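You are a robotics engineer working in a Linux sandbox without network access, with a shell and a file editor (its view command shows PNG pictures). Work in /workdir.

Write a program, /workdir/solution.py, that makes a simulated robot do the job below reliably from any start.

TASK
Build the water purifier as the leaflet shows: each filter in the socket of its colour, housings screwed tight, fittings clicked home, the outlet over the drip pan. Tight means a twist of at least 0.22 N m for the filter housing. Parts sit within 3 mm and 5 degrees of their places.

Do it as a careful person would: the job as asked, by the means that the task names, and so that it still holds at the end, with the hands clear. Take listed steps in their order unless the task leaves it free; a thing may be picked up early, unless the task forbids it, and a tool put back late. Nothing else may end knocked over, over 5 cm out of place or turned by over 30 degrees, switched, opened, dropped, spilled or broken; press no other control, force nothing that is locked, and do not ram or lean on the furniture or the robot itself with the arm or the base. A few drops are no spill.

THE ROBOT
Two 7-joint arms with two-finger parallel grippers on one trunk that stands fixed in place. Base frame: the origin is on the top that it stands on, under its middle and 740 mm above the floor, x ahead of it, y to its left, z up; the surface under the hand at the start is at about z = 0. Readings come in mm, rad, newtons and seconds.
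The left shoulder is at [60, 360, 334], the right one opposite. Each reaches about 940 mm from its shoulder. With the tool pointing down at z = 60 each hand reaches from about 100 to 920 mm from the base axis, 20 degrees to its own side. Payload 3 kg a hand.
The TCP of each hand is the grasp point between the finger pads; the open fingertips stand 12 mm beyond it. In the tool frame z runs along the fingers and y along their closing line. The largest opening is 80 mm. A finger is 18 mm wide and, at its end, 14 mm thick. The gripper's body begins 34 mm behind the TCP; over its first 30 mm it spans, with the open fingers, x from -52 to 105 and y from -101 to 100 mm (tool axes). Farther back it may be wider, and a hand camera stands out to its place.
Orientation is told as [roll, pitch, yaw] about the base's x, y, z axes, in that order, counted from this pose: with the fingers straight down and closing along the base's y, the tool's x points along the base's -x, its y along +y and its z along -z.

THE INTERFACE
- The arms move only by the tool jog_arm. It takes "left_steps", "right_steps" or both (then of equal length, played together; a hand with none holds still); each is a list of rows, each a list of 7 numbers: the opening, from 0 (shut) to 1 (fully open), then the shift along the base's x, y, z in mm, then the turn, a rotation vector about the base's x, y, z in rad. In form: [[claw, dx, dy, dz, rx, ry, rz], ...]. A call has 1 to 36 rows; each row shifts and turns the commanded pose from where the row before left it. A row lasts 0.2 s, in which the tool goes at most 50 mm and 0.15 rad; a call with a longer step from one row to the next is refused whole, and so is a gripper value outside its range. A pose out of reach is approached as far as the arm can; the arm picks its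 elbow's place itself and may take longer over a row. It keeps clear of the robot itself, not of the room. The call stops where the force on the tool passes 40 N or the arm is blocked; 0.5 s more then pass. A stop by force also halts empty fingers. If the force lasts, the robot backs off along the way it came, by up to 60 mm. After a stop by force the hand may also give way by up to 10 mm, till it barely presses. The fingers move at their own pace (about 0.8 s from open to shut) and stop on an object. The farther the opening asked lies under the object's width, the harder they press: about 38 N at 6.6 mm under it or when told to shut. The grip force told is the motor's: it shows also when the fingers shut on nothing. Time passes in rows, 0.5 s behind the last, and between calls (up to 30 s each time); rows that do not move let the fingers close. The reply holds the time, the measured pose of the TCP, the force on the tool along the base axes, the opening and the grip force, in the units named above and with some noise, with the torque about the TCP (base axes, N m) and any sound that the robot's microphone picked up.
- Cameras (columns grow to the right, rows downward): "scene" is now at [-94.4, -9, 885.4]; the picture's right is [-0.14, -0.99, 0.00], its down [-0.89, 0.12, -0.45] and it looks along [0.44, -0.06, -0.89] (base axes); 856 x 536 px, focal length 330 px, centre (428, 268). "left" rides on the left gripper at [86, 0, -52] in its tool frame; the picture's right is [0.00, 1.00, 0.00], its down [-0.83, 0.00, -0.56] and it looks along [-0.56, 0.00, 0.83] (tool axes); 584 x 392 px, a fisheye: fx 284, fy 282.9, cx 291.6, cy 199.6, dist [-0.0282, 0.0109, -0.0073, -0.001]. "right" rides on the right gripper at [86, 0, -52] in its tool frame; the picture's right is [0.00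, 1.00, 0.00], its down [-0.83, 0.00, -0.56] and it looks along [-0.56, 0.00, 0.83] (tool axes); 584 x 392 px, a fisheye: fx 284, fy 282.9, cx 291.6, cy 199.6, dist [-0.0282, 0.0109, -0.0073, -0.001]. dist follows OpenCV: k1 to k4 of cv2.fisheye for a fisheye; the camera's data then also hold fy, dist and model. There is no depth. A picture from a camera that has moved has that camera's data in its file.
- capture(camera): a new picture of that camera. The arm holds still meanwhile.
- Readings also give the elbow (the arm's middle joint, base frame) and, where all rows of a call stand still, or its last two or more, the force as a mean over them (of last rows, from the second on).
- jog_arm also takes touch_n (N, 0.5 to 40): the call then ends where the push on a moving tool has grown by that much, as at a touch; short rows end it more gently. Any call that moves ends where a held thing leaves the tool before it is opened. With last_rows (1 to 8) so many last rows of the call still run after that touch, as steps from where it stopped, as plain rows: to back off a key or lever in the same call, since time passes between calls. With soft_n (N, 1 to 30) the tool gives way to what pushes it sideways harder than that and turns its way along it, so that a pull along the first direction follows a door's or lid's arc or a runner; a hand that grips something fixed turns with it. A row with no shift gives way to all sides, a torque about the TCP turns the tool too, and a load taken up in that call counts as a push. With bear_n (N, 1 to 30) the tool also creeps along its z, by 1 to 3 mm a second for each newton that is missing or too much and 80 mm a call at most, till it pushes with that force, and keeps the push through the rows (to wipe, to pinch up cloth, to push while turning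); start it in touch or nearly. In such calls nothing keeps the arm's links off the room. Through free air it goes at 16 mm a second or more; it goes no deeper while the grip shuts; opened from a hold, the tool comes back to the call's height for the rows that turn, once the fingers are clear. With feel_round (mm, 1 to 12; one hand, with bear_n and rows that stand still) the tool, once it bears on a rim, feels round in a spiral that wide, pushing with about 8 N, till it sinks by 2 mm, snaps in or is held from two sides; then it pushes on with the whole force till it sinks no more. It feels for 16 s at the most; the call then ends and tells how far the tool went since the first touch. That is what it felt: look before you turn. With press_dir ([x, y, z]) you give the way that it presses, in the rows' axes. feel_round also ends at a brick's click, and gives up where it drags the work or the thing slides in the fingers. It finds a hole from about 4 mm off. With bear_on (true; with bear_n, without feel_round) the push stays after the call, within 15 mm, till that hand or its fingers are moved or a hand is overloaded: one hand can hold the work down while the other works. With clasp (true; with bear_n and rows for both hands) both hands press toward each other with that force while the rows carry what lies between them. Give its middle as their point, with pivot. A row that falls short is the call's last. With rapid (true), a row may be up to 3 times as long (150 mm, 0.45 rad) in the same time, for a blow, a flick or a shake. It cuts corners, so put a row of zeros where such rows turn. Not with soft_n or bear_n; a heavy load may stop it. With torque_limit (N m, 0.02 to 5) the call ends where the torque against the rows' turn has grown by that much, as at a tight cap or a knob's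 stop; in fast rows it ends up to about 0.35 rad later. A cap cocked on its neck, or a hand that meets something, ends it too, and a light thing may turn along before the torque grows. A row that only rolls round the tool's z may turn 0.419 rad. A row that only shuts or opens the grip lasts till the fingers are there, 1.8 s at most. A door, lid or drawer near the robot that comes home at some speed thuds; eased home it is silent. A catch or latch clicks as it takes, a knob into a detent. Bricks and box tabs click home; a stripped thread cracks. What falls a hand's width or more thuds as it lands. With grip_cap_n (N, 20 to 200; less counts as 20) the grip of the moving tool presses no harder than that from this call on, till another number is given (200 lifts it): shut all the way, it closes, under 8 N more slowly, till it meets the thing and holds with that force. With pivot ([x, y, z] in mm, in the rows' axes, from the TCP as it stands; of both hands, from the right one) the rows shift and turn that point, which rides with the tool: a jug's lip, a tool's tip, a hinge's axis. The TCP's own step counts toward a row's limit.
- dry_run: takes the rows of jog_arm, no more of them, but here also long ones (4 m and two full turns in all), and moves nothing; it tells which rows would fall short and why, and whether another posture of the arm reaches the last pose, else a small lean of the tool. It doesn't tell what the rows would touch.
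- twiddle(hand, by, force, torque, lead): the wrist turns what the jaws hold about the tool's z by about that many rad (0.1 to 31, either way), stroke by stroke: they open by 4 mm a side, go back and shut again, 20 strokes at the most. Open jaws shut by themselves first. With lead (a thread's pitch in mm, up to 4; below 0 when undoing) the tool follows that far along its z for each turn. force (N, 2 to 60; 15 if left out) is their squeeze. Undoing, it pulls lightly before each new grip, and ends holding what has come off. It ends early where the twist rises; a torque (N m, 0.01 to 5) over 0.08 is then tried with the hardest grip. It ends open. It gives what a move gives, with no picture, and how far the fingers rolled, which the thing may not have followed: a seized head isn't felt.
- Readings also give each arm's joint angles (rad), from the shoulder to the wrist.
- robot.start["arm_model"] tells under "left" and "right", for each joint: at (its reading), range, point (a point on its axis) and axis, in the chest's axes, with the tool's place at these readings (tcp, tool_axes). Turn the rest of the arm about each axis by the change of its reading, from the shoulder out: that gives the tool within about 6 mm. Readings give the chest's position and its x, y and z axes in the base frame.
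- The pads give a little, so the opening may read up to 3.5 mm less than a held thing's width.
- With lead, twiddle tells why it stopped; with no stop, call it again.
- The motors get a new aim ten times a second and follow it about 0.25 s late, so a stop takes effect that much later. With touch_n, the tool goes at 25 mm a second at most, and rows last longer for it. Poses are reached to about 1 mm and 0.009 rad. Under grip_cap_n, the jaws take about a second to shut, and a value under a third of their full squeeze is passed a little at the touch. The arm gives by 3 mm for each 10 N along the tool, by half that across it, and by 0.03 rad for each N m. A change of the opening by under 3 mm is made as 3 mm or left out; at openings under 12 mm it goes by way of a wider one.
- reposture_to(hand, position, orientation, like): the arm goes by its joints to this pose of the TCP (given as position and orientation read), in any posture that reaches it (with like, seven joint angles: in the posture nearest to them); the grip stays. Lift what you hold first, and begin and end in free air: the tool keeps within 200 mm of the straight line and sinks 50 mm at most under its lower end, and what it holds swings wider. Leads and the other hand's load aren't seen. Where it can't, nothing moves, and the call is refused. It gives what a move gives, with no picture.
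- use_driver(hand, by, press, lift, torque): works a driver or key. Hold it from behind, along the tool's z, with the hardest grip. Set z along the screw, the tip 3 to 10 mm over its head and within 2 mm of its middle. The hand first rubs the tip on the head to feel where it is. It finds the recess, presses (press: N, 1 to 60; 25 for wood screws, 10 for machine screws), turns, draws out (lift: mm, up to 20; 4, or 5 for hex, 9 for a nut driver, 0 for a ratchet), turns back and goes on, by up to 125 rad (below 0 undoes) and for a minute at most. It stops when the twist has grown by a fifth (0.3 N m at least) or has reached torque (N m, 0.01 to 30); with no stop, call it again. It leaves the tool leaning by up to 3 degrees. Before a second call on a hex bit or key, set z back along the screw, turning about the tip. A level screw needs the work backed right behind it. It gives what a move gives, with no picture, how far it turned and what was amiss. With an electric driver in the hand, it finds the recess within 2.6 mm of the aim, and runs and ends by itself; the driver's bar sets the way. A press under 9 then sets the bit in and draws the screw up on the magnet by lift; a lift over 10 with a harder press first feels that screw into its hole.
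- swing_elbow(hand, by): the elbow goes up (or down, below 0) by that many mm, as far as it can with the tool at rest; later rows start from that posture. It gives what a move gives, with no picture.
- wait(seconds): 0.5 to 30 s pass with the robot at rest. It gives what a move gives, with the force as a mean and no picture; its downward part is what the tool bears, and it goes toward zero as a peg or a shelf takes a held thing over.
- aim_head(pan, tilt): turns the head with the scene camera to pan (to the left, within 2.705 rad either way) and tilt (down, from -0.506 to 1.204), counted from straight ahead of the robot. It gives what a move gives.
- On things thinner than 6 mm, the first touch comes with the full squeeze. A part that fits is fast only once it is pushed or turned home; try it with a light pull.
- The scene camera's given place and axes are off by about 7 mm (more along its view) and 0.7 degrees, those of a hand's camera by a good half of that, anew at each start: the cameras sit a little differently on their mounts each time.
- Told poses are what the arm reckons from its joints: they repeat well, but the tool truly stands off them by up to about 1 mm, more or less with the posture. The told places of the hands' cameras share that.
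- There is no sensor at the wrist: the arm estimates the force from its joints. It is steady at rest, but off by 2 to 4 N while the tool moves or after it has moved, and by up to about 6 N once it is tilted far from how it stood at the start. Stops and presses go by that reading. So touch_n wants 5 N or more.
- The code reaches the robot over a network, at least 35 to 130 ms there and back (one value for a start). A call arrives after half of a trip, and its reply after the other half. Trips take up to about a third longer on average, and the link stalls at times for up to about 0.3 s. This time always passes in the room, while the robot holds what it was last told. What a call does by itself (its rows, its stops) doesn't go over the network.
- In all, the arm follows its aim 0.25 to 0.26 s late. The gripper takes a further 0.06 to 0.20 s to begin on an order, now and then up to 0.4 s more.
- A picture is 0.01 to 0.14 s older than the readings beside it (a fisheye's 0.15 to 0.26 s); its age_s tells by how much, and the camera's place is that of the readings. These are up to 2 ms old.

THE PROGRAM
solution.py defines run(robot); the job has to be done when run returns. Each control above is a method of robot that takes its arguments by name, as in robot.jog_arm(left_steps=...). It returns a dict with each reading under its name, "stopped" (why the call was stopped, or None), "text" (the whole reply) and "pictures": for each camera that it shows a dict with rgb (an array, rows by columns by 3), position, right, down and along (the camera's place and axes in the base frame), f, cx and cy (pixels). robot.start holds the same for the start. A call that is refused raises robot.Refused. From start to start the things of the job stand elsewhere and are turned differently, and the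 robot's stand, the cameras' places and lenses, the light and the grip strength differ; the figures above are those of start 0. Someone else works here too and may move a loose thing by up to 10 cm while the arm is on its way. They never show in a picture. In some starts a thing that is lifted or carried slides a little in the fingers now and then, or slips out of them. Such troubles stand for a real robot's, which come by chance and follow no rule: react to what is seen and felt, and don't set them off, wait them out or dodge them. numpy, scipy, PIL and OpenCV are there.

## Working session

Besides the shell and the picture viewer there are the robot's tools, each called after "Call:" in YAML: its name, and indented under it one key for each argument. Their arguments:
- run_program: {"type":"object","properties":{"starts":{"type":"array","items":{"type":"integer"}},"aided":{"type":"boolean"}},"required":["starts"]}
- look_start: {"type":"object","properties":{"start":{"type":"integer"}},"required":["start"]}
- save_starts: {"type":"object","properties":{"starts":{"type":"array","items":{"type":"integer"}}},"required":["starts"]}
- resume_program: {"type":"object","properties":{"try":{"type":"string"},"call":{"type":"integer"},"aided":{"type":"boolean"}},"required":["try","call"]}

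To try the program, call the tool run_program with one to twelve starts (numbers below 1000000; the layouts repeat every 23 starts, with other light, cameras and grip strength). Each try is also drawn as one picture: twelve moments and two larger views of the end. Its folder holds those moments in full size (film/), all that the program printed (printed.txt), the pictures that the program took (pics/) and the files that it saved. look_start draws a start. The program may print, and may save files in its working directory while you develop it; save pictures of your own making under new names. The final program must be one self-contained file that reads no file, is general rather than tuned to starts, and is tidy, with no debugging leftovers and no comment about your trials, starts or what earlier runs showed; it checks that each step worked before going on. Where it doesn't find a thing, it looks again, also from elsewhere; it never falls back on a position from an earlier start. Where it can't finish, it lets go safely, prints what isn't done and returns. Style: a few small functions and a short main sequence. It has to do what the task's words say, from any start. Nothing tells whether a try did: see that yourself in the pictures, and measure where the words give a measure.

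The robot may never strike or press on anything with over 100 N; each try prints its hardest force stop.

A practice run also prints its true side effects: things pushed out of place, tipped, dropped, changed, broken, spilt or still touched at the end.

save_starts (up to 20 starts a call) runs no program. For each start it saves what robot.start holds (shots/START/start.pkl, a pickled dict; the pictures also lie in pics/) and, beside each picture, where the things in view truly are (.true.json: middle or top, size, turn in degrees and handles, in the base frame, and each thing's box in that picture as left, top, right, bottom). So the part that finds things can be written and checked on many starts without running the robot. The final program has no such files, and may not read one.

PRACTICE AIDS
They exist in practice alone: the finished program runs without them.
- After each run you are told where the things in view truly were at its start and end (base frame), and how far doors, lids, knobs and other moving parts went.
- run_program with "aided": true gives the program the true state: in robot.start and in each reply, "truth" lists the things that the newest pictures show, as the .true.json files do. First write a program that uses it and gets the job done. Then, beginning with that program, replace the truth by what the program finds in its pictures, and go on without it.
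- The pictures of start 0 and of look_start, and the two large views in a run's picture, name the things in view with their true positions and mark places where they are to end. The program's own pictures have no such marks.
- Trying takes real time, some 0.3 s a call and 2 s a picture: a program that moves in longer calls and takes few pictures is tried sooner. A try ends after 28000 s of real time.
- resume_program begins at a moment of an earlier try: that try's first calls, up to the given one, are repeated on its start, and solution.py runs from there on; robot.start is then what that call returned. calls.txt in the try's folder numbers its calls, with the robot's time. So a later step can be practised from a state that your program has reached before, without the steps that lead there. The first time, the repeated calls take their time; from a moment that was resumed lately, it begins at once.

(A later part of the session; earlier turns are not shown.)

```bash
cd /workdir; cat src/35_view.py src/40_plan.py src/50_robot.py
```

```text
# ---------------------------------------------------------------- pictures

EYE = frame((86, 0, -52), rot(1, -.5991) @ rot(2, QUARTER))
WOOD_RGB = np.array([90, 61, 39.])


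def sample(image, uv, how=cv2.INTER_LINEAR):
    return cv2.remap(image, uv.astype(np.float32), None, how)


def ramp(value, low, high):
    return np.clip((value - low) / (high - low), 0, 1)


def likeness(rgb):
    """How much pixels look like each of the kit's colours, from 0 to 1."""
    r, light, b = np.moveaxis(np.log(np.maximum(rgb, 0) + 6), -1, 0)
    red, blue = r - light - .04, b - light + .07
    plain = ramp(np.hypot(red, blue), .24, .08)
    pale = plain * ramp(light, 3.95, 4.3)
    beige = ramp(-blue - red, .02, .07) * ramp(np.abs(red - .03), .16, .08) * ramp(light, 4, 4.4)
    return np.stack([ramp(red, .06, .17) * ramp(light, 3.3, 3.7), pale * (.6 + .4 * ramp(light, 4.6, 4.85)),
                     np.maximum(plain * ramp(light, 4.3, 4), ramp(light, 4, 3.5) * ramp(red, -.2, -.1)),
                     ramp(blue - red, .1, .5), ramp(-red - blue, .2, .6) * ramp(red, 0, -.15), beige,
                     np.maximum(pale * (1 - .4 * ramp(light, 4.65, 4.9)), .5 * ramp(np.hypot(red, blue), .42, .3) * ramp(light, 3.7, 4)),
                     ramp(np.hypot(red, blue), .3, .12)], -1)


class Camera:
    """What is learnt about a camera: how it sits on its mount and how it renders colour."""

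    def __init__(self):
        self.mount, self.woods = np.eye(4), []

    def move(self, T):
        self.mount = self.mount @ T

    def gain(self, rgb):
        r, g, b = np.moveaxis(rgb, -1, 0)
        wood = rgb[(r > 1.25 * g) & (g > 1.15 * b) & (r > 35)]
        if len(self.woods) < 5 and len(wood) > 8000:
            self.woods.append(np.median(wood, 0))
        return WOOD_RGB / np.mean(self.woods or [WOOD_RGB], 0)


class View:
    """A picture with its lens, its place and the pixels that the robot itself hides."""

    def __init__(self, picture, camera, robot_balls):
        self.lens, self.camera = picture, camera
        rgb = picture['rgb'].astype(np.float32)
        self.rgb = (rgb * camera.gain(rgb)).astype(np.float32)
        axes = np.array([picture[k] for k in ('right', 'down', 'along')]).T
        self.told = frame(picture['position'], Rotation.from_matrix(axes).as_matrix())
        self.open = np.zeros(rgb.shape[:2], np.uint8)
        self.open[3:-3, 3:-3] = 1
        if 'dist' in picture:
            self.open &= cv2.circle(0 * self.open, (round(picture['cx']), round(picture['cy'])), 280, 1, -1)
        rim = np.c_[np.cos(np.arange(16) * np.pi / 8), np.sin(np.arange(16) * np.pi / 8)]
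        for ball in carry(inv(self.pose), robot_balls):
            centre, radius = ball[:3], 1.15 * ball[3] + 2
            if norm(centre) > max(45, radius) and centre[2] > -radius:
                across = np.linalg.svd(centre[None])[2][1:]
                outline = self.pixels(centre * np.sqrt(1 - (radius / norm(centre)) ** 2) + radius * rim @ across)
                cv2.fillPoly(self.open, [outline.clip(-5000, 5000).astype(np.int32)], 0)

    @property
    def pose(self):
        return self.told @ self.camera.mount

    def move(self, T):
        self.told = self.told @ T

    def pixels(self, p):
        """Where points in the camera's frame show."""
        lens = self.lens
        r = np.hypot(p[..., 0], p[..., 1]) + 1e-9
        t = np.arctan2(r, p[..., 2])
        bent = t * np.polyval([*lens['dist'][::-1], 1], np.minimum(t * t, 2)) if 'dist' in lens else np.tan(t.clip(0, 1.5))
        return p[..., :2] * (bent / r)[..., None] * (lens['f'], lens.get('fy', lens['f'])) + (lens['cx'], lens['cy'])

    def project(self, points):
        return self.pixels(apply(inv(self.pose), points))

    def cover(self, things, rim=5):
        """The pixels that the things take up, and a rim round them."""
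        mask = np.zeros_like(self.open)
        for thing in things:
            for solid in thing.shape:
                outline = self.project(apply(thing.pose, solid.edges[:, :3])).astype(np.int32)
                cv2.fillConvexPoly(mask, cv2.convexHull(outline), 1)
        return cv2.dilate(mask, np.ones((rim, rim), np.uint8))


def viewpoints(target, distance, slants):
    """Tool poses from which a hand's camera has the target in the clear part of its picture."""
    eye = shift(z=distance) @ turn(1, -.15) @ frame(R=[[0, 1, 0], [1, 0, 0], [0, 0, -1]])
    return (frame(target) @ ALL_ROUND[:, None] @ turn(1, slants) @ eye @ inv(EYE)).reshape(-1, 4, 4)


# ---------------------------------------------------------------- planning

HOVER = 90
SWEEP = np.array([650, 650, 450, 550, 280, 280, 130])


class Thing:
    """A shape at a pose; doubt is the gap, in mm, that an arm keeps from it at the least."""

    def __init__(self, shape, pose, doubt, kind=None):
        self.shape, self.pose, self.doubt, self.kind = shape, pose, doubt, kind
        self.seat, self.failed, self.seen = None, [], 0.

    @property
    def middle(self):
        return self.pose[:3, 3] + (self.pose[:3, :3] @ self.kind.middle if self.kind else 0)


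class Clutter:
    """Things and balls to keep clear of."""

    def __init__(self, things, balls=(), reach=4):
        blocks = [(thing.pose @ solid.at, solid.half, solid.profile is not None, solid.bore, 0, thing.doubt)
                  for thing in things for solid in thing.shape]
        blocks += [(frame(ball[:3]), np.zeros(3), False, 0, ball[3], 15) for ball in balls]
        poses, self.half, self.turned, self.bore, self.radius, self.doubt = map(np.array, zip(*blocks))
        self.inverse, self.centre = inv(poses)[:, :3], poses[:, :3, 3]
        self.reach = norm(self.half, axis=1) + self.radius + reach * self.doubt

    def room(self, balls):
        """The gap round each ball, counted in doubts, up to four."""
        flat = balls.reshape(-1, 4)
        i, j = np.nonzero(cdist(flat[:, :3], self.centre) - flat[:, 3:] < self.reach)
        p = np.einsum('nij,nj->ni', self.inverse[j], np.c_[flat[i, :3], np.ones(len(i))])
        turned = self.turned[j]
        p[turned, 0], p[turned, 1] = np.hypot(p[turned, 0], p[turned, 1]), 0
        d = np.abs(p) - self.half[j]
        d[:, 0] = np.where(self.bore[j] > 0, np.maximum(d[:, 0], self.bore[j] - p[:, 0]), d[:, 0])
        gap = norm(np.maximum(d, 0), axis=1) + np.minimum(d.max(1), 0) - self.radius[j] - flat[i, 3]
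        room = np.full(len(flat), 4.)
        np.minimum.at(room, i, gap / self.doubt[j])
        return room.reshape(balls.shape[:-1])


def arm_room(side, clutter, q, in_hand):
    """The least room that postures leave to the clutter and to the arm itself."""
    balls = arm_balls(side, q, in_hand)
    coarse = balls[6][..., ::2, :]
    shoulder = ball_gap(np.concatenate(balls[4:6] + [coarse], -2), np.concatenate(balls[:2], -2))
    forearm = ball_gap(coarse, np.concatenate(balls[2:4] + [balls[4][..., :3, :]], -2))
    return np.minimum(clutter.room(np.concatenate(balls[1:], -2)).min(-1), np.minimum(shoulder - 25, forearm) / 6)


def rate(side, clutter, tools, hands, hover=HOVER):
    """For each tool pose, the cost and the posture of the best way to come down on it; inf where there is none."""
    costs, best = np.full(len(tools), np.inf), np.zeros((len(tools), 7))
    hands = np.broadcast_to(hands, (len(tools), *hands.shape[-2:]))
    room = clutter.room(carry(tools, hands))
    k = np.flatnonzero(room.min(1) > 1)
    for lift in (.2, .5, 1):
        room[k] = np.minimum(room[k], clutter.room(carry(shift(z=lift * hover) @ tools[k], hands[k])))
        k = k[room[k].min(1) > 1]
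    q, index = postures(side, tools[k])
    index = k[index]
    order = np.lexsort((strain(q), index))
    rank = np.arange(len(order)) - np.searchsorted(index[order], index[order])
    order = order[np.isin(rank, (0, 2, 5, 9, 14, 20, 28))]
    if len(order):
        q, index = q[order], index[order]
        above, reached = follow(side, q, shift(z=hover) @ tools[index])
        links = np.minimum(arm_room(side, clutter, q, hands[index, ::9] - (0, 0, 0, 8)),
                           arm_room(side, clutter, above, hands[index]))
        cost = (np.maximum(strain(q), strain(above)) + 2 * ((above - q) ** 2).sum(1) + .3 * (4 - links) ** 2
                + .5 * (4 - np.sort(room[index], 1)[:, :12].mean(1)) ** 2)
        cost[~reached | (links < 1)] = np.inf
        order = np.argsort(-cost)
        costs[index[order]], best[index[order]] = cost[order], q[order]
    return costs, best


def route(side, clutter, start, goal, in_hand):
    """Postures that lead from start to goal with room to spare, found by growing a tree from either end."""
    random = np.random.default_rng()
    for spare in (18, 8, 0):
        balls = in_hand + (0, 0, 0, spare)
        ends = arm_room(side, clutter, np.array([start, goal]), balls)

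        def clear(a, b):
            q = np.linspace(a, b, int(norm((b - a) * SWEEP) / 14) + 2)
            away = norm((q[:, None] - [start, goal]) * SWEEP, axis=-1)
            wanted = np.minimum(2, (ends - .1 + np.maximum(0, away - 25) / 20).min(1))
            return all((arm_room(side, clutter, q[k::4], balls) > wanted[k::4]).all() for k in range(min(4, len(q))))

        if clear(start, goal):
            return [goal]
        trees = [[start]], [[goal]]
        for attempt in range(250):
            near = start + random.random() * (goal - start) + random.normal(0, .25 + attempt / 200, 7)
            via = np.clip(near + random.random() * .4 * (PARKED - near), LIMITS[0] + .1, LIMITS[1] - .1)
            links, tool = link_frames(side, via)
            if spare and (tool[0, 3] < 0 or links[3][2, 3] < 480) or arm_room(side, clutter, via, balls) < 2:
                continue
            joined = []
            for tree in trees:
                branch = min(tree, key=lambda path: norm((path[-1] - via) * SWEEP))
                if clear(branch[-1], via):
                    tree.append(branch + [via])
                    joined.append(tree[-1])
            if len(joined) == 2:
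                path, short = joined[0] + joined[1][-2::-1], [start]
                while len(path) > 1:
                    path = path[next((k for k in range(len(path) - 1, 1, -1) if clear(path[0], path[k])), 1):]
                    short.append(path[0])
                return short[1:]
    raise Trouble(f'no free way for the {side} arm')


# ---------------------------------------------------------------- the robot

class Arm:
    """One arm; load is the part in its fingers, held that part's pose in the tool frame, hold its arm and grasp."""

    def __init__(self, cell, side):
        self.cell, self.side = cell, side
        self.opening = min(80., self.gap)
        self.load = self.held = self.hold = None

    def read(self, name):
        return np.array(self.cell.reading[f'{self.side}_{name}'], float)

    @property
    def gap(self):
        return float(self.read('finger_gap'))

    @property
    def joints(self):
        return self.read('joint angles')

    @property
    def tool(self):
        return frame(self.read('position'), Rotation.from_euler('xyz', self.read('orientation')).as_matrix()) @ DOWN

    def in_hand(self):
        hand = hand_balls(self.gap)
        return np.vstack([hand, carry(self.held, self.load.kind.balls)]) if self.load else hand

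    def clutter(self, things=None, now=False):
        """The things to keep clear of, with the other arm where it is now or else where it parks."""
        other = next(arm for arm in self.cell.arms if arm is not self)
        balls = np.vstack(arm_balls(other.side, other.joints if now else PARKED, np.array([(0, 0, -65, 115.)])))
        return Clutter(self.cell.bounds + (self.cell.things() if things is None else things), balls)

    def play(self, rows, **options):
        """Plays rows of shift and turn; tells why they were stopped, if they were."""
        rows = [[self.opening / 80, *map(float, row)] for row in rows]
        return self.cell.call('jog_arm', **{self.side + '_steps': rows}, **options)['stopped']

    def way_to(self, goal):
        return np.r_[(goal - self.tool)[:3, 3], rotvec(goal @ inv(self.tool))]

    def jog(self, goal, step=20., **options):
        """Goes straight toward a tool pose close by; tells why it was stopped, if it was."""
        way = self.way_to(goal)
        count = min(36, int(max(norm(way[:3]) / step, norm(way[3:]) / .1)) + 1)
        return self.play([way / count] * count, **options)

    def check_at(self, goal):
        if norm(self.way_to(goal) * (1, 1, 1, 60, 60, 60)) > 4:
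            log('    missed by', self.way_to(goal))
            raise Trouble(f'the {self.side} hand did not get to its place')

    def go(self, goal, **options):
        """Goes straight to a tool pose close by, and makes sure that it got there."""
        if stopped := self.jog(goal, **options):
            raise Trouble(f'the {self.side} hand was hindered: {stopped}')
        self.check_at(goal)

    def grip(self, opening, **options):
        self.opening = float(opening)
        self.play([np.zeros(6)], **options)

    def press(self, force, rows=5, **options):
        self.play([np.zeros(6)] * rows, bear_n=force, press_dir=[0, 0, -1], **options)

    def swing(self, q, depth=0):
        """Goes straight by the joints to a posture, in pieces that the robot accepts; tells whether it took that one."""
        start = self.joints
        path = link_frames(self.side, np.linspace(start, q, 9))[1]
        sag = min(path[0, 2, 3], path[-1, 2, 3]) - path[:, 2, 3].min()
        bulge = norm(path[:, :3, 3] - np.linspace(path[0, :3, 3], path[-1, :3, 3], 9), axis=1).max()
        if sag < 25 and bulge < 100:
            angles = Rotation.from_matrix((path[-1] @ DOWN)[:3, :3]).as_euler('xyz')
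            with contextlib.suppress(self.cell.robot.Refused):
                if stopped := self.cell.call('reposture_to', hand=self.side, position=path[-1, :3, 3].tolist(),
                                             orientation=angles.tolist(), like=q.tolist())['stopped']:
                    raise Trouble(f'the {self.side} arm was hindered: {stopped}')
                if np.abs(self.joints - q).max() > .25: log('  posture', start, q, self.joints)
                return np.abs(self.joints - q).max() < .25
            log('refused', depth, start, q)
        if depth < 3:
            return self.swing((start + q) / 2, depth + 1) and self.swing(q, depth + 1)
        self.go(path[-1], touch_n=15)
        return True

    def travel(self, q):
        """Goes round the clutter to a posture, and plans anew where the arm takes another one on the way."""
        for _ in range(4):
            if np.abs(q - self.joints).max() < .01 or all(
                    map(self.swing, route(self.side, self.clutter(now=True), self.joints, q, self.in_hand()))):
                return
        self.check_at(link_frames(self.side, q)[1])

    def reach(self, goal):
        """Goes through free air to a tool pose close by, keeping its posture."""
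        for _ in range(3):
            q, reached = follow(self.side, self.joints, goal)
            if reached and self.swing(q):
                return
        self.go(goal, touch_n=15)


class Cell:
    """The robot and what is known of the things round it."""

    def __init__(self, robot):
        self.robot, self.reading, self.heard = robot, robot.start, ''
        self.arms = [Arm(self, side) for side in MIRROR]
        self.cameras = {name: Camera() for name in (*MIRROR, 'scene')}
        self.bounds = [Thing([box(WOOD, (-1500, -1500, -50), (1500, 1500, 0), step=5000)], np.eye(4), 1.5),
                       Thing([box(DARK, (-1500, -110, 800), (-50, 110, 1000), step=5000),
                              box(DARK, (-1500, -30, 0), (-60, 30, 1500), step=5000)], np.eye(4), 10),
                       *(Thing([lathe(WHITE, [(103, 0), (103, 200)])], shift(60, y), 2) for y in (-360, 360))]
        self.fixtures, self.parts = robot_fixtures(), [Thing(kind.shape, None, 3, kind) for kind in KIT]
        self.base, self.leaflet = Thing(BASE, None, 1.5), Thing(LEAFLET, None, 6)
        self.active, self.middle = self.arms[0], None

    def call(self, name, **arguments):
        self.reading = getattr(self.robot, name)(**arguments)
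        note(self, name, arguments)
        self.heard += ''.join(line for line in self.reading['text'].splitlines() if line.startswith('heard'))
        for arm in self.arms:
            if arm.load and arm.gap < max(1, arm.load.kind.widths[arm.hold[1]] - 6):
                part, arm.load, part.pose = arm.load, None, None
                raise Trouble(f'the {part.kind.name} slipped out of the fingers')
        return self.reading

    def look(self, name):
        self.call('wait', seconds=.5)
        balls = np.vstack([np.vstack(arm_balls(arm.side, arm.joints, hand_balls(arm.gap))) for arm in self.arms])
        reply = self.robot.capture(camera=name)
        dump(self, name, reply, balls)
        return View(reply['pictures'][name], self.cameras[name], balls)

    def use(self, arm, q):
        """Takes an arm to a posture, with the other one out of its way."""
        for other in self.arms:
            if other is not arm:
                other.travel(PARKED)
        self.active = arm
        arm.travel(q)

    def things(self, *but):
        but += tuple(arm.load for arm in self.arms)
        things = [*self.fixtures, self.leaflet, self.base, *self.parts]
        return [thing for thing in things if thing.pose is not None and thing not in but]

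    def loose(self, kind=None):
        return [part for part in self.parts if part.seat is None and kind in (None, part.kind)]

    def lost(self):
        return [part for part in self.parts if part.pose is None]

    def move_base(self, pose):
        self.base.pose = pose
        for part in self.parts:
            if part.seat is not None:
                part.pose = pose @ part.seat


def robot_fixtures():
    """The arms' feet and the post that bears the head."""
    foot = [lathe(WHITE, [(74, 0), (74, 60)]), lathe(WHITE, [(64, 60), (64, 150)]),
            box(WHITE, (-155, -95, 0), (-20, 95, 100), step=50)]
    post = [lathe(DARK, [(52, 0), (52, 45)]), box(DARK, (-40, -30, 45), (85, 30, 95), step=50),
            *(rod(DARK, (-.1 * z, 0, z), (-.1 * z - 15, 0, z + 150), 30) for z in range(0, 900, 150))]
    return [Thing(post, np.eye(4), 6), *(Thing(foot, shift(60, y), 5) for y in (-360, 360))]
```

```bash
cd /workdir; cat src/60_fit.py src/65_find.py
```

```text
# ---------------------------------------------------------------- fitting shapes to pictures

FLAT = (20, 20, .15, .001, .001, .3)


class Sight:
    """The edges of a thing that a picture should show, with nothing before them."""

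    def __init__(self, view, thing, others=()):
        self.view, self.thing = view, thing
        edges = np.vstack([np.c_[solid.edges, np.full(len(solid.edges), solid.colour)] for solid in thing.shape])
        T = inv(view.pose) @ thing.pose
        ray = unit(inv(T)[:3, 3] - edges[:, :3])
        first, second = ((edges[:, k:k + 3] * ray).sum(1) > 0 for k in (6, 9))
        keep = np.flatnonzero((first != second) | (first & second & (edges[:, 12] > 0)))
        whole = len(keep)
        keep = keep[sample(view.open, view.pixels(apply(T, edges[None, keep, :3])), cv2.INTER_NEAREST)[0] > 0]
        framed = len(keep) / whole
        keep = keep[::len(keep) // 900 + 1]
        path = edges[keep, None, :3] + ray[keep, None] * np.geomspace(.8, 110, 28)[:, None]
        clear = distance(thing.shape, np.eye(4), path).min(1, initial=1) > -.25
        bare = clear.sum()
        if len(others) and len(keep):
            path = apply(thing.pose, edges[keep, None, :3] + ray[keep, None] * np.geomspace(3, 330, 30)[:, None])
            before = norm(path - view.pose[:3, 3], axis=-1)
            room = Clutter(others, reach=0).room(np.concatenate([path, 0 * path[..., :1]], -1))
            clear &= ((room > 0) | (before > np.minimum.accumulate(before, 1))).all(1)
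        self.edges, self.outline = edges[keep[clear]], (first != second)[keep[clear]]
        self.inside, self.clear = view.cover([thing], 1), framed * clear.sum() / max(bare, 1)
        self.support = self.seen = self.agreement = self.length = 0.

    def measure(self, width):
        """For each edge sample: how far off, in pixels, the picture has it, how surely, and how a shift moves it."""
        T, pixels = inv(self.view.pose) @ self.thing.pose, self.view.pixels
        p = apply(T, self.edges[:, :3])
        uv = pixels(p)
        slope = np.stack([pixels(p + .1 * axis) - uv for axis in np.eye(3)], -1) * 10
        along, outward = (np.einsum('nij,nj->ni', slope, v @ T[:3, :3].T)
                          for v in (self.edges[:, 3:6], self.edges[:, 6:9] + self.edges[:, 9:12]))
        across = unit(along)[:, ::-1] * (1, -1)
        across *= np.where((across * outward).sum(1) < 0, -1, 1)[:, None]
        steps = np.arange(-2 * np.ceil(2.5 * width) - 7, 2 * np.ceil(2.5 * width) + 8) / 2
        lines = uv[:, None] + steps[:, None] * across[:, None]
        rgb = sum(sample(self.view.rgb, lines + k * unit(along)[:, None], cv2.INTER_CUBIC) for k in (-1, 0, 1)) / 3
        chrome = self.edges[:, 13] == CHROME
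        own = likeness(rgb)[np.arange(len(p)), :, np.where(chrome, STEEL, self.edges[:, 13]).astype(int)]
        inner, outer, steps = own[:, :-8], own[:, 8:], steps[4:-4]
        contrast = norm(rgb[:, 5:-3] - rgb[:, 3:-5], axis=-1)
        gate = np.where(self.outline[:, None], .05 + .3 * inner + ramp(inner - outer, 0, .5), .05 + .3 * np.maximum(inner, outer))
        peaks = np.zeros_like(contrast)
        peaks[:, 1:-1] = (contrast[:, 1:-1] >= contrast[:, :-2]) & (contrast[:, 1:-1] > contrast[:, 2:])
        strength = peaks * gate * contrast / (contrast + 12)
        i, k = np.arange(len(p)), (strength * np.exp(-.5 * (steps / width) ** 2)).argmax(1).clip(1, len(steps) - 2)
        a, b, c = (contrast[i, k + j] for j in (-1, 0, 1))
        offsets = steps[k] + np.clip(.25 * (c - a) / np.maximum(2 * b - a - c, 1e-3), -.25, .25)
        length = np.minimum(1, norm(along, axis=1)) * (1 - .7 * chrome)
        middle = len(steps) // 2
        rim = length * self.outline * (sample(self.inside, (uv + 3 * across)[None], cv2.INTER_NEAREST)[0] == 0)
        self.seen = rim.sum()
        sharp = (np.abs(offsets) < 1) * ramp(b, 4, 12) * inner[:, middle]
        self.support = rim @ np.maximum(ramp((inner - outer)[:, middle], 0, .5), .7 * sharp) / (self.seen + 1e-9)
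        self.agreement = (length * (np.abs(offsets) < 1) * ramp(b, 2, 8)).sum() / length.sum()
        self.length = length.sum()
        return offsets, strength[i, k] * length, p, np.einsum('ni,nij->nj', across, slope)


def fit(sights, unknowns, widths):
    """Moves the unknowns till the edges lie on those in the pictures, searching ever more narrowly.

    An unknown is a thing, a camera or a view, with its six spreads and the frame they count in (for a thing)."""
    sights = [sight for sight in sights if len(sight.edges) > 8]
    prior = np.concatenate([spreads for _, spreads, _ in unknowns]) ** -2.
    total = np.zeros(len(prior))
    for width in widths if sights else ():
        rows = []
        for sight in sights:
            offsets, weights, p, pull = sight.measure(width)
            J = np.zeros((len(p), len(unknowns), 6))
            for k, (unknown, _, F) in enumerate(unknowns):
                if unknown is sight.thing:
                    T = inv(F) @ sight.view.pose
                    J[:, k] = np.c_[pull @ T[:3, :3].T, np.cross(apply(T, p), pull @ T[:3, :3].T)]
                elif unknown in (sight.view, sight.view.camera):
                    J[:, k] = -np.c_[pull, np.cross(p, pull)]
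            rows.append(np.c_[offsets, weights, J.reshape(len(p), -1)])
        rows, step = np.vstack(rows), np.zeros(len(prior))
        offsets, J = rows[:, 0], rows[:, 2:]
        for scale in (2, 1.2, .8, .6, .5, .5):
            weighted = J.T * rows[:, 1] / (1 + ((offsets - J @ step) / (scale * width)) ** 2) ** 2 / width ** 2
            step = np.linalg.solve(weighted @ J + np.diag(prior), weighted @ offsets - prior * total)
        total += step
        for (unknown, _, F), move in zip(unknowns, step.reshape(-1, 6)):
            if F is None:
                unknown.move(nudge(move))
            else:
                unknown.pose = F @ nudge(move) @ inv(F) @ unknown.pose


def settle(thing, views, others, spreads=FLAT, widths=(5, 4, 3, 2, 1.5, 1, 1), about=None):
    """Fits a thing's pose to the pictures; tells what share of its outline they bear out."""
    others, before = [other for other in others if other is not thing], thing.pose
    for stage in (widths[:-3], widths[-3:]):
        sights = [Sight(view, thing, others) for view in views]
        fit(sights, [(thing, spreads, frame(thing.middle) if about is None else about)], stage)
    if thing.kind and thing.kind.alike is ALL_ROUND:
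        thing.pose = thing.pose @ turn(2, -rotvec(inv(before) @ thing.pose)[2])
    thing.seen, thing.sights = sum(sight.seen for sight in sights), sights
    return sum(sight.seen * (.75 * sight.support + .25 * sight.agreement) for sight in sights) / (thing.seen + 5)


# ---------------------------------------------------------------- finding things

class Chart:
    """What colours the pictures agree on, in layers over a part of the table."""

    def __init__(self, views, known, low, high, heights=(4, 11, 18, 25.5, 44, 68, 94), cell=4.):
        self.heights, self.cell = np.array(heights, float), cell
        grid = np.meshgrid(self.heights, *(np.arange(a - 25 * cell, b + 25 * cell, cell) for a, b in zip(low, high)), indexing='ij')
        self.points = np.stack(grid[1:] + grid[:1], -1).astype(np.float32)
        points = self.points.reshape(-1, self.points.shape[2], 3)
        votes, total = np.zeros(points.shape[:2] + (8,), np.float32), np.zeros(points.shape[:2], np.float32)
        free = np.zeros_like(total)
        for view in views:
            p = apply(inv(view.pose).astype(np.float32), points)
            uv, colours = view.pixels(p), likeness(cv2.GaussianBlur(view.rgb, (0, 0), .6))
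            usable = sample(view.open & ~view.cover(known), uv, cv2.INTER_NEAREST)
            seen = np.dstack([sample(np.ascontiguousarray(half), uv) for half in (colours[..., :4], colours[..., 4:])])
            weight = usable * (400 / norm(p, axis=-1).clip(300)) ** 4
            votes += seen * weight[..., None]
            total += weight
            free = np.maximum(free, usable * seen[..., WOOD])
        votes /= total[..., None] + .02
        votes[..., WOOD] = np.where(total < .02, .5, (votes[..., WOOD] + free) / 2)
        self.votes = votes.reshape(self.points.shape[:3] + (8,))
        inner = ((self.points[0, ..., :2] > low) & (self.points[0, ..., :2] < high)).all(-1)
        bare = np.minimum(self.votes[0, ..., WOOD], 1.1 - self.votes[-1, ..., WHITE])
        self.cells = np.flatnonzero(inner & (cv2.erode(bare, np.ones((round(60 / cell),) * 2)) < .6))

    def probes(self, shape, pose, reach):
        """Points within a shape and round it, with the colours that they should have and their weights."""
        span = np.arange(-reach, reach, self.cell / 2)
        points = np.stack(np.meshgrid(span, span, np.r_[1.5, self.heights], indexing='ij'), -1)
        gaps = np.array([solid.distance(apply(inv(pose), points)) for solid in shape])
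        gap, colour = gaps.min(0), np.array([solid.colour for solid in shape])[gaps.argmin(0)]
        around = (gap.min(2, keepdims=True) > self.cell) & (gap < 2.5 * self.cell) & (points[..., 2] > 2)
        groups = [(gap < .5) & (colour == c) & (points[..., 2] > 2) for c in np.unique(colour) if c != CHROME]
        groups = [(points[g], colour[g]) for g in groups if g.any()] + [(points[around], colour[around] * WOOD)]
        picks = [np.random.default_rng(0).permutation(len(c))[:70] for _, c in groups]
        shares = np.array([len(c) for _, c in groups[:-1]]) ** .3
        weights = np.concatenate([np.full(len(k), w / len(k)) for k, w in zip(picks, [*shares / shares.sum(), 1])])
        return *(np.concatenate([group[i][k] for group, k in zip(groups, picks)]) for i in (0, 1)), weights

    def matches(self, shape, pose, reach, yaws, count):
        """The poses on the table that fit a shape best, with their scores; pose has it resting about the origin."""
        points, colours, weights = self.probes(shape, pose, reach)
        _, rows, columns, _ = self.votes.shape
        layers = np.abs(points[:, 2:] - self.heights).argmin(1) * rows * columns
        scores = []
        for yaw in yaws:
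            steps = np.round(points @ rot(2, yaw)[:2].T / self.cell).astype(int) @ (columns, 1)
            scores.append(self.votes.take(self.cells[:, None] * 8 + (layers + steps) * 8 + colours, mode='clip') @ weights - 1)
        scores, places, found = np.array(scores), self.points[0].reshape(-1, 3)[self.cells] * (1, 1, 0), []
        while len(found) < count and scores.size and scores.max() > .1:
            i, k = np.unravel_index(scores.argmax(), scores.shape)
            found.append((scores[i, k], frame(places[k], rot(2, yaws[i])) @ pose))
            scores[np.ix_(np.cos(yaws - yaws[i]) > .5, norm(places - places[k], axis=1) < 25)] = 0
        return found


def upright(pose):
    return pose[2, 2] > .9


def centred(kind, rest):
    return shift(*-apply(rest, kind.middle[None])[0, :2]) @ rest


def candidates(chart, kind, rest, count):
    pose, turns = centred(kind, rest), len(kind.alike) if upright(rest) else 1
    reach = norm(apply(pose, kind.balls[:, :3])[:, :2], axis=1).max()
    return chart.matches(kind.shape, pose, reach + 12, np.arange(0, 2 * np.pi / turns, 7 / reach if turns < 3 else 7), count)


def overlaps(thing, others):
    balls = carry(thing.pose, thing.kind.balls) * (1, 1, 1, 0)
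    return any(distance(other.shape, other.pose, balls[:, :3]).min() < -2 or other.kind and norm(other.middle - thing.middle) < 24
               for other in others if norm(other.middle - thing.middle) < 350)


def nearest_views(views, point, count):
    """The views that show a point best: from close by, well within the picture and not behind the robot."""
    def flaw(view):
        spots = point + 25 * np.r_[np.eye(3)[:2], -np.eye(3)[:2], np.zeros((1, 3))]
        shown = sample(view.open, view.project(spots)[None], cv2.INTER_NEAREST).mean()
        return norm(view.pose[:3, 3] - point) / (shown + .01)
    return sorted(views, key=flaw)[:count]


def recognise(views, known, lost, low, high):
    """Gives the lost parts the poses at which the pictures show such parts, where they do."""
    chart, known = Chart(views, known, low, high), list(known)
    for kind in PLAINEST_FIRST:
        wanted, offers = [part for part in lost if part.kind is kind], []
        for rest in kind.rests if wanted else ():
            matches = [(score, Thing(kind.shape, pose, 0, kind)) for score, pose in candidates(chart, kind, rest, 16)]
            for score, guess in [match for match in matches if not overlaps(match[1], known)][:2 * len(wanted) + 2]:
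                if sum(merit > score + .9 for merit, _, _ in offers) < len(wanted):
                    support = settle(guess, nearest_views(views, guess.middle, 3), known, widths=(3, 2, 2, 1.5, 1, 1))
                    offers.append((score + support, support, guess))
        for merit, support, guess in sorted(offers, key=lambda offer: -offer[0]):
            taken = wanted and support > .5 and not overlaps(guess, known)
            OFFERS.append((guess, merit - support, support, bool(taken)))
            if taken:
                known.append(wanted.pop())
                known[-1].pose = guess.pose


# ---------------------------------------------------------------- finding parts that lie anyhow

PLATE = [box(WHITE, (-185, -95, TOP - 1), (185, 95, TOP), step=8)]
FREELY = (6, 6, 6, .15, .15, .15)


def novelty(cell, view):
    """For each pixel, how much more it looks like each colour than like the bare table or base; and where that is told."""
    colours = likeness(cv2.GaussianBlur(view.rgb, (0, 0), .7))
    light = np.log(cv2.blur(cv2.morphologyEx(view.rgb[..., 1], cv2.MORPH_CLOSE, np.ones((3, 3))), (3, 3)) + 6)
    top = Thing([box(WOOD, (*10 - TABLE / 2, -1), (*TABLE / 2 - 10, 0), step=40)], frame(cell.middle), 0)
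    free = view.open & ~view.cover([*cell.things(cell.base), Thing(BASE[1:], cell.base.pose, 0)])
    plate = free & view.cover([Thing(PLATE, cell.base.pose, 0)], 1) > 0
    table = free & view.cover([top], 1) & ~view.cover([cell.base]) > 0
    bare = colours[..., WOOD].copy()
    if plate.sum() > 300:
        y, x = np.array(np.nonzero(plate)) / 300
        terms, weights = np.c_[x ** 0, x, y, x * x, x * y, y * y], np.ones(len(x))
        for _ in range(8):
            rest = light[plate] - terms @ np.linalg.lstsq(terms * weights[:, None], light[plate] * weights, rcond=None)[0]
            weights = 1 / (1 + (rest / .05) ** 2)
        bare[plate] = ramp(np.abs(rest), .16, .04) * ramp(colours[plate][:, WHITE], 0, .6)
    colours[..., CHROME] = 1
    gain = colours - bare[..., None]
    return np.where(gain > 0, gain, 1.5 * gain).astype(np.float32), (plate | table).astype(np.float32)


class Space:
    """A grid of points, each with the colours that the pictures show there unaccounted for, and its gap to known things."""

    def __init__(self, cell, views, low, high, step):
        self.low, self.step = np.array([*low, -step]), step
        grid = np.stack(np.meshgrid(*(np.arange(a, b, step) for a, b in zip(self.low, (*high, 190))), indexing='ij'), -1)
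        self.size, self.points = grid.shape[:3], grid.reshape(len(grid), -1, 3)
        votes, total = np.zeros(self.points.shape[:2] + (8,), np.float32), .6
        for view in views:
            p, (gain, told) = apply(inv(view.pose), self.points), novelty(cell, view)
            uv = view.pixels(p)
            weight = sample(told, uv) * (350 / norm(p, axis=-1).clip(350)) ** 3
            votes += np.dstack([sample(np.ascontiguousarray(half), uv) for half in (gain[..., :4], gain[..., 4:])]) * weight[..., None]
            total += weight
        clutter = Clutter([Thing(thing.shape, thing.pose, 3) for thing in cell.things() + cell.bounds[:1]])
        self.gap = 3 * np.concatenate([clutter.room(np.c_[row, 0 * row[:, 0]]) for row in self.points])
        self.points, self.votes = self.points.reshape(-1, 3), (votes / total[..., None]).reshape(-1, 8)
        self.votes[self.gap < -2] = -1.5

    def index(self, points):
        return np.ravel_multi_index(np.moveaxis(np.round((points - self.low) / self.step).astype(int), -1, 0), self.size, 'clip')

    def scorer(self, kind):
        """A measure of how well poses of a part, about its middle, fill what is unaccounted for and rest on something;
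        and the points within the part that it goes by, with their colours."""
        cloud = np.random.default_rng(0).uniform(kind.points.min(0) - 10, kind.points.max(0) + 10, (30000, 3))
        gaps = np.array([solid.distance(cloud) for solid in kind.shape])
        gap, colours = gaps.min(0), np.array([solid.colour for solid in kind.shape])[gaps.argmin(0)]
        own = np.unique(colours)
        within = np.concatenate([np.flatnonzero((gap < 0) & (gap > -3) & (colours == c))[:80 // len(own)] for c in own])
        probes, n = np.r_[within, np.flatnonzero((gap > 5) & (gap < 9))[:50]], len(within)
        cloud, colours = cloud[probes] - kind.middle, colours[probes]

        def score(poses):
            k = self.index(apply(poses, cloud))
            votes = self.votes[k, colours]
            return votes[:, :n].mean(1) - .5 * votes[:, n:].clip(0).mean(1) - .03 * (self.gap[k[:, :n]].min(1) - 4).clip(0)
        return score, cloud[:n], colours[:n]

    def matches(self, kind, count):
        """The best poses for a part at different places and attitudes, with their scores, climbed to from many guesses."""
        random, (score, cloud, colours) = np.random.default_rng(), self.scorer(kind)
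        anchors, poses = random.integers(len(cloud), size=30000), frame(R=Rotation.random(30000).as_matrix())
        for colour in np.unique(colours):
            chance, k = self.votes[:, colour].clip(1e-3).astype(float) ** 3, colours[anchors] == colour
            poses[k, :3, 3] = random.choice(self.points, k.sum(), p=chance / chance.sum())
        poses[:, :3, 3] -= np.einsum('nij,nj->ni', poses[:, :3, :3], cloud[anchors])
        scores, ups = score(poses), attitudes(kind)

        def ranks():
            niche = np.c_[poses[:, :2, 3] // 90, (poses[:, 2, :3] @ ups.reshape(-1, 3).T).argmax(1) % ups.shape[1]] @ (9000, 90, 1)
            order = np.lexsort((-scores, niche))
            return (np.arange(len(order)) - np.searchsorted(niche[order], niche[order]))[np.argsort(order)]

        for kept, spread in zip(np.geomspace(2500, 600, 90).astype(int), np.geomspace(7, 1.2, 90)):
            best = np.argsort(.008 * ranks() - scores)[:kept]
            poses, scores = poses[best], scores[best]
            moves = random.normal(0, spread, (kept, 6)) * (random.random((kept, 6)) < .6)
            tried = poses @ frame(moves[:, :3], Rotation.from_rotvec(moves[:, 3:] / norm(cloud, axis=1).mean()).as_matrix())
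            better = (new := score(tried)) > scores
            poses[better], scores[better] = tried[better], new[better]
        best = np.argsort(ranks() - scores)[:count]
        return [(scores[k], poses[k] @ frame(-kind.middle)) for k in best if scores[k] > max(0, scores.max() - .35)]


def attitudes(kind):
    """Directions in a part that may point up, some 45 degrees apart, for each of its turns that look alike."""
    ups = np.zeros((len(kind.alike), 0, 3))
    for up in unit(np.array([v for v in itertools.product((0, -1, 1), repeat=3) if any(v)])):
        if (ups @ up < .95).all():
            ups = np.concatenate([ups, (kind.alike[:, :3, :3] @ up)[:, None]], 1)
    return ups


def as_rested(kind, pose):
    """The pose of rest on the table that is nearest to a pose, and whether the two are all but the same."""
    rests = (kind.rests[:, None] @ kind.alike).reshape(-1, 4, 4)
    rest = rests[np.argmax(rests[:, 2, :3] @ pose[2, :3])]
    R = pose @ inv(rest)
    rest = turn(2, np.arctan2(R[1, 0] - R[0, 1], R[0, 0] + R[1, 1])) @ rest
    way = apply(pose - rest, kind.middle[None])[0]
    return shift(*way[:2]) @ rest, R[2, 2] > .975 and abs(way[2]) < 5


def astray(part):
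    return not as_rested(part.kind, part.pose)[1]


def guesses(cell, views, low, high, step, count):
    """Where and how the pictures show the lost parts: pairs of a merit and a thing, the best first."""
    space, found = Space(cell, views, low, high, step), []
    for kind in {part.kind for part in cell.lost()}:
        for score, pose in space.matches(kind, count):
            guess = Thing(kind.shape, pose, 0, kind)
            shown = nearest_views(views, guess.middle, 4)
            support = settle(guess, shown, cell.things(), FREELY, (6, 4, 3, 2, 1.5, 1, 1))
            if kind is GASKET and guess.pose[2, 2] < 0:
                guess.pose = guess.pose @ shift(z=8) @ turn(0, np.pi)
            if not astray(guess):
                guess.pose = as_rested(kind, guess.pose)[0]
                support = settle(guess, shown, cell.things(), widths=(3, 2, 1.5, 1, 1)) + .05
            guess.info = score, support
            found.append((.5 * score + support, guess))
    return sorted(found, key=lambda pair: -pair[0])


def apart(kind, poses, pose):
    """How far a part's points lie from where they would at another pose, at most, but for turns that look alike."""
    points = kind.balls[::len(kind.balls) // 10 + 1, :3]
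    return norm(apply(poses[..., None, :, :], points) - apply(pose @ kind.alike, points), axis=-1).max(-1).min(-1)
```

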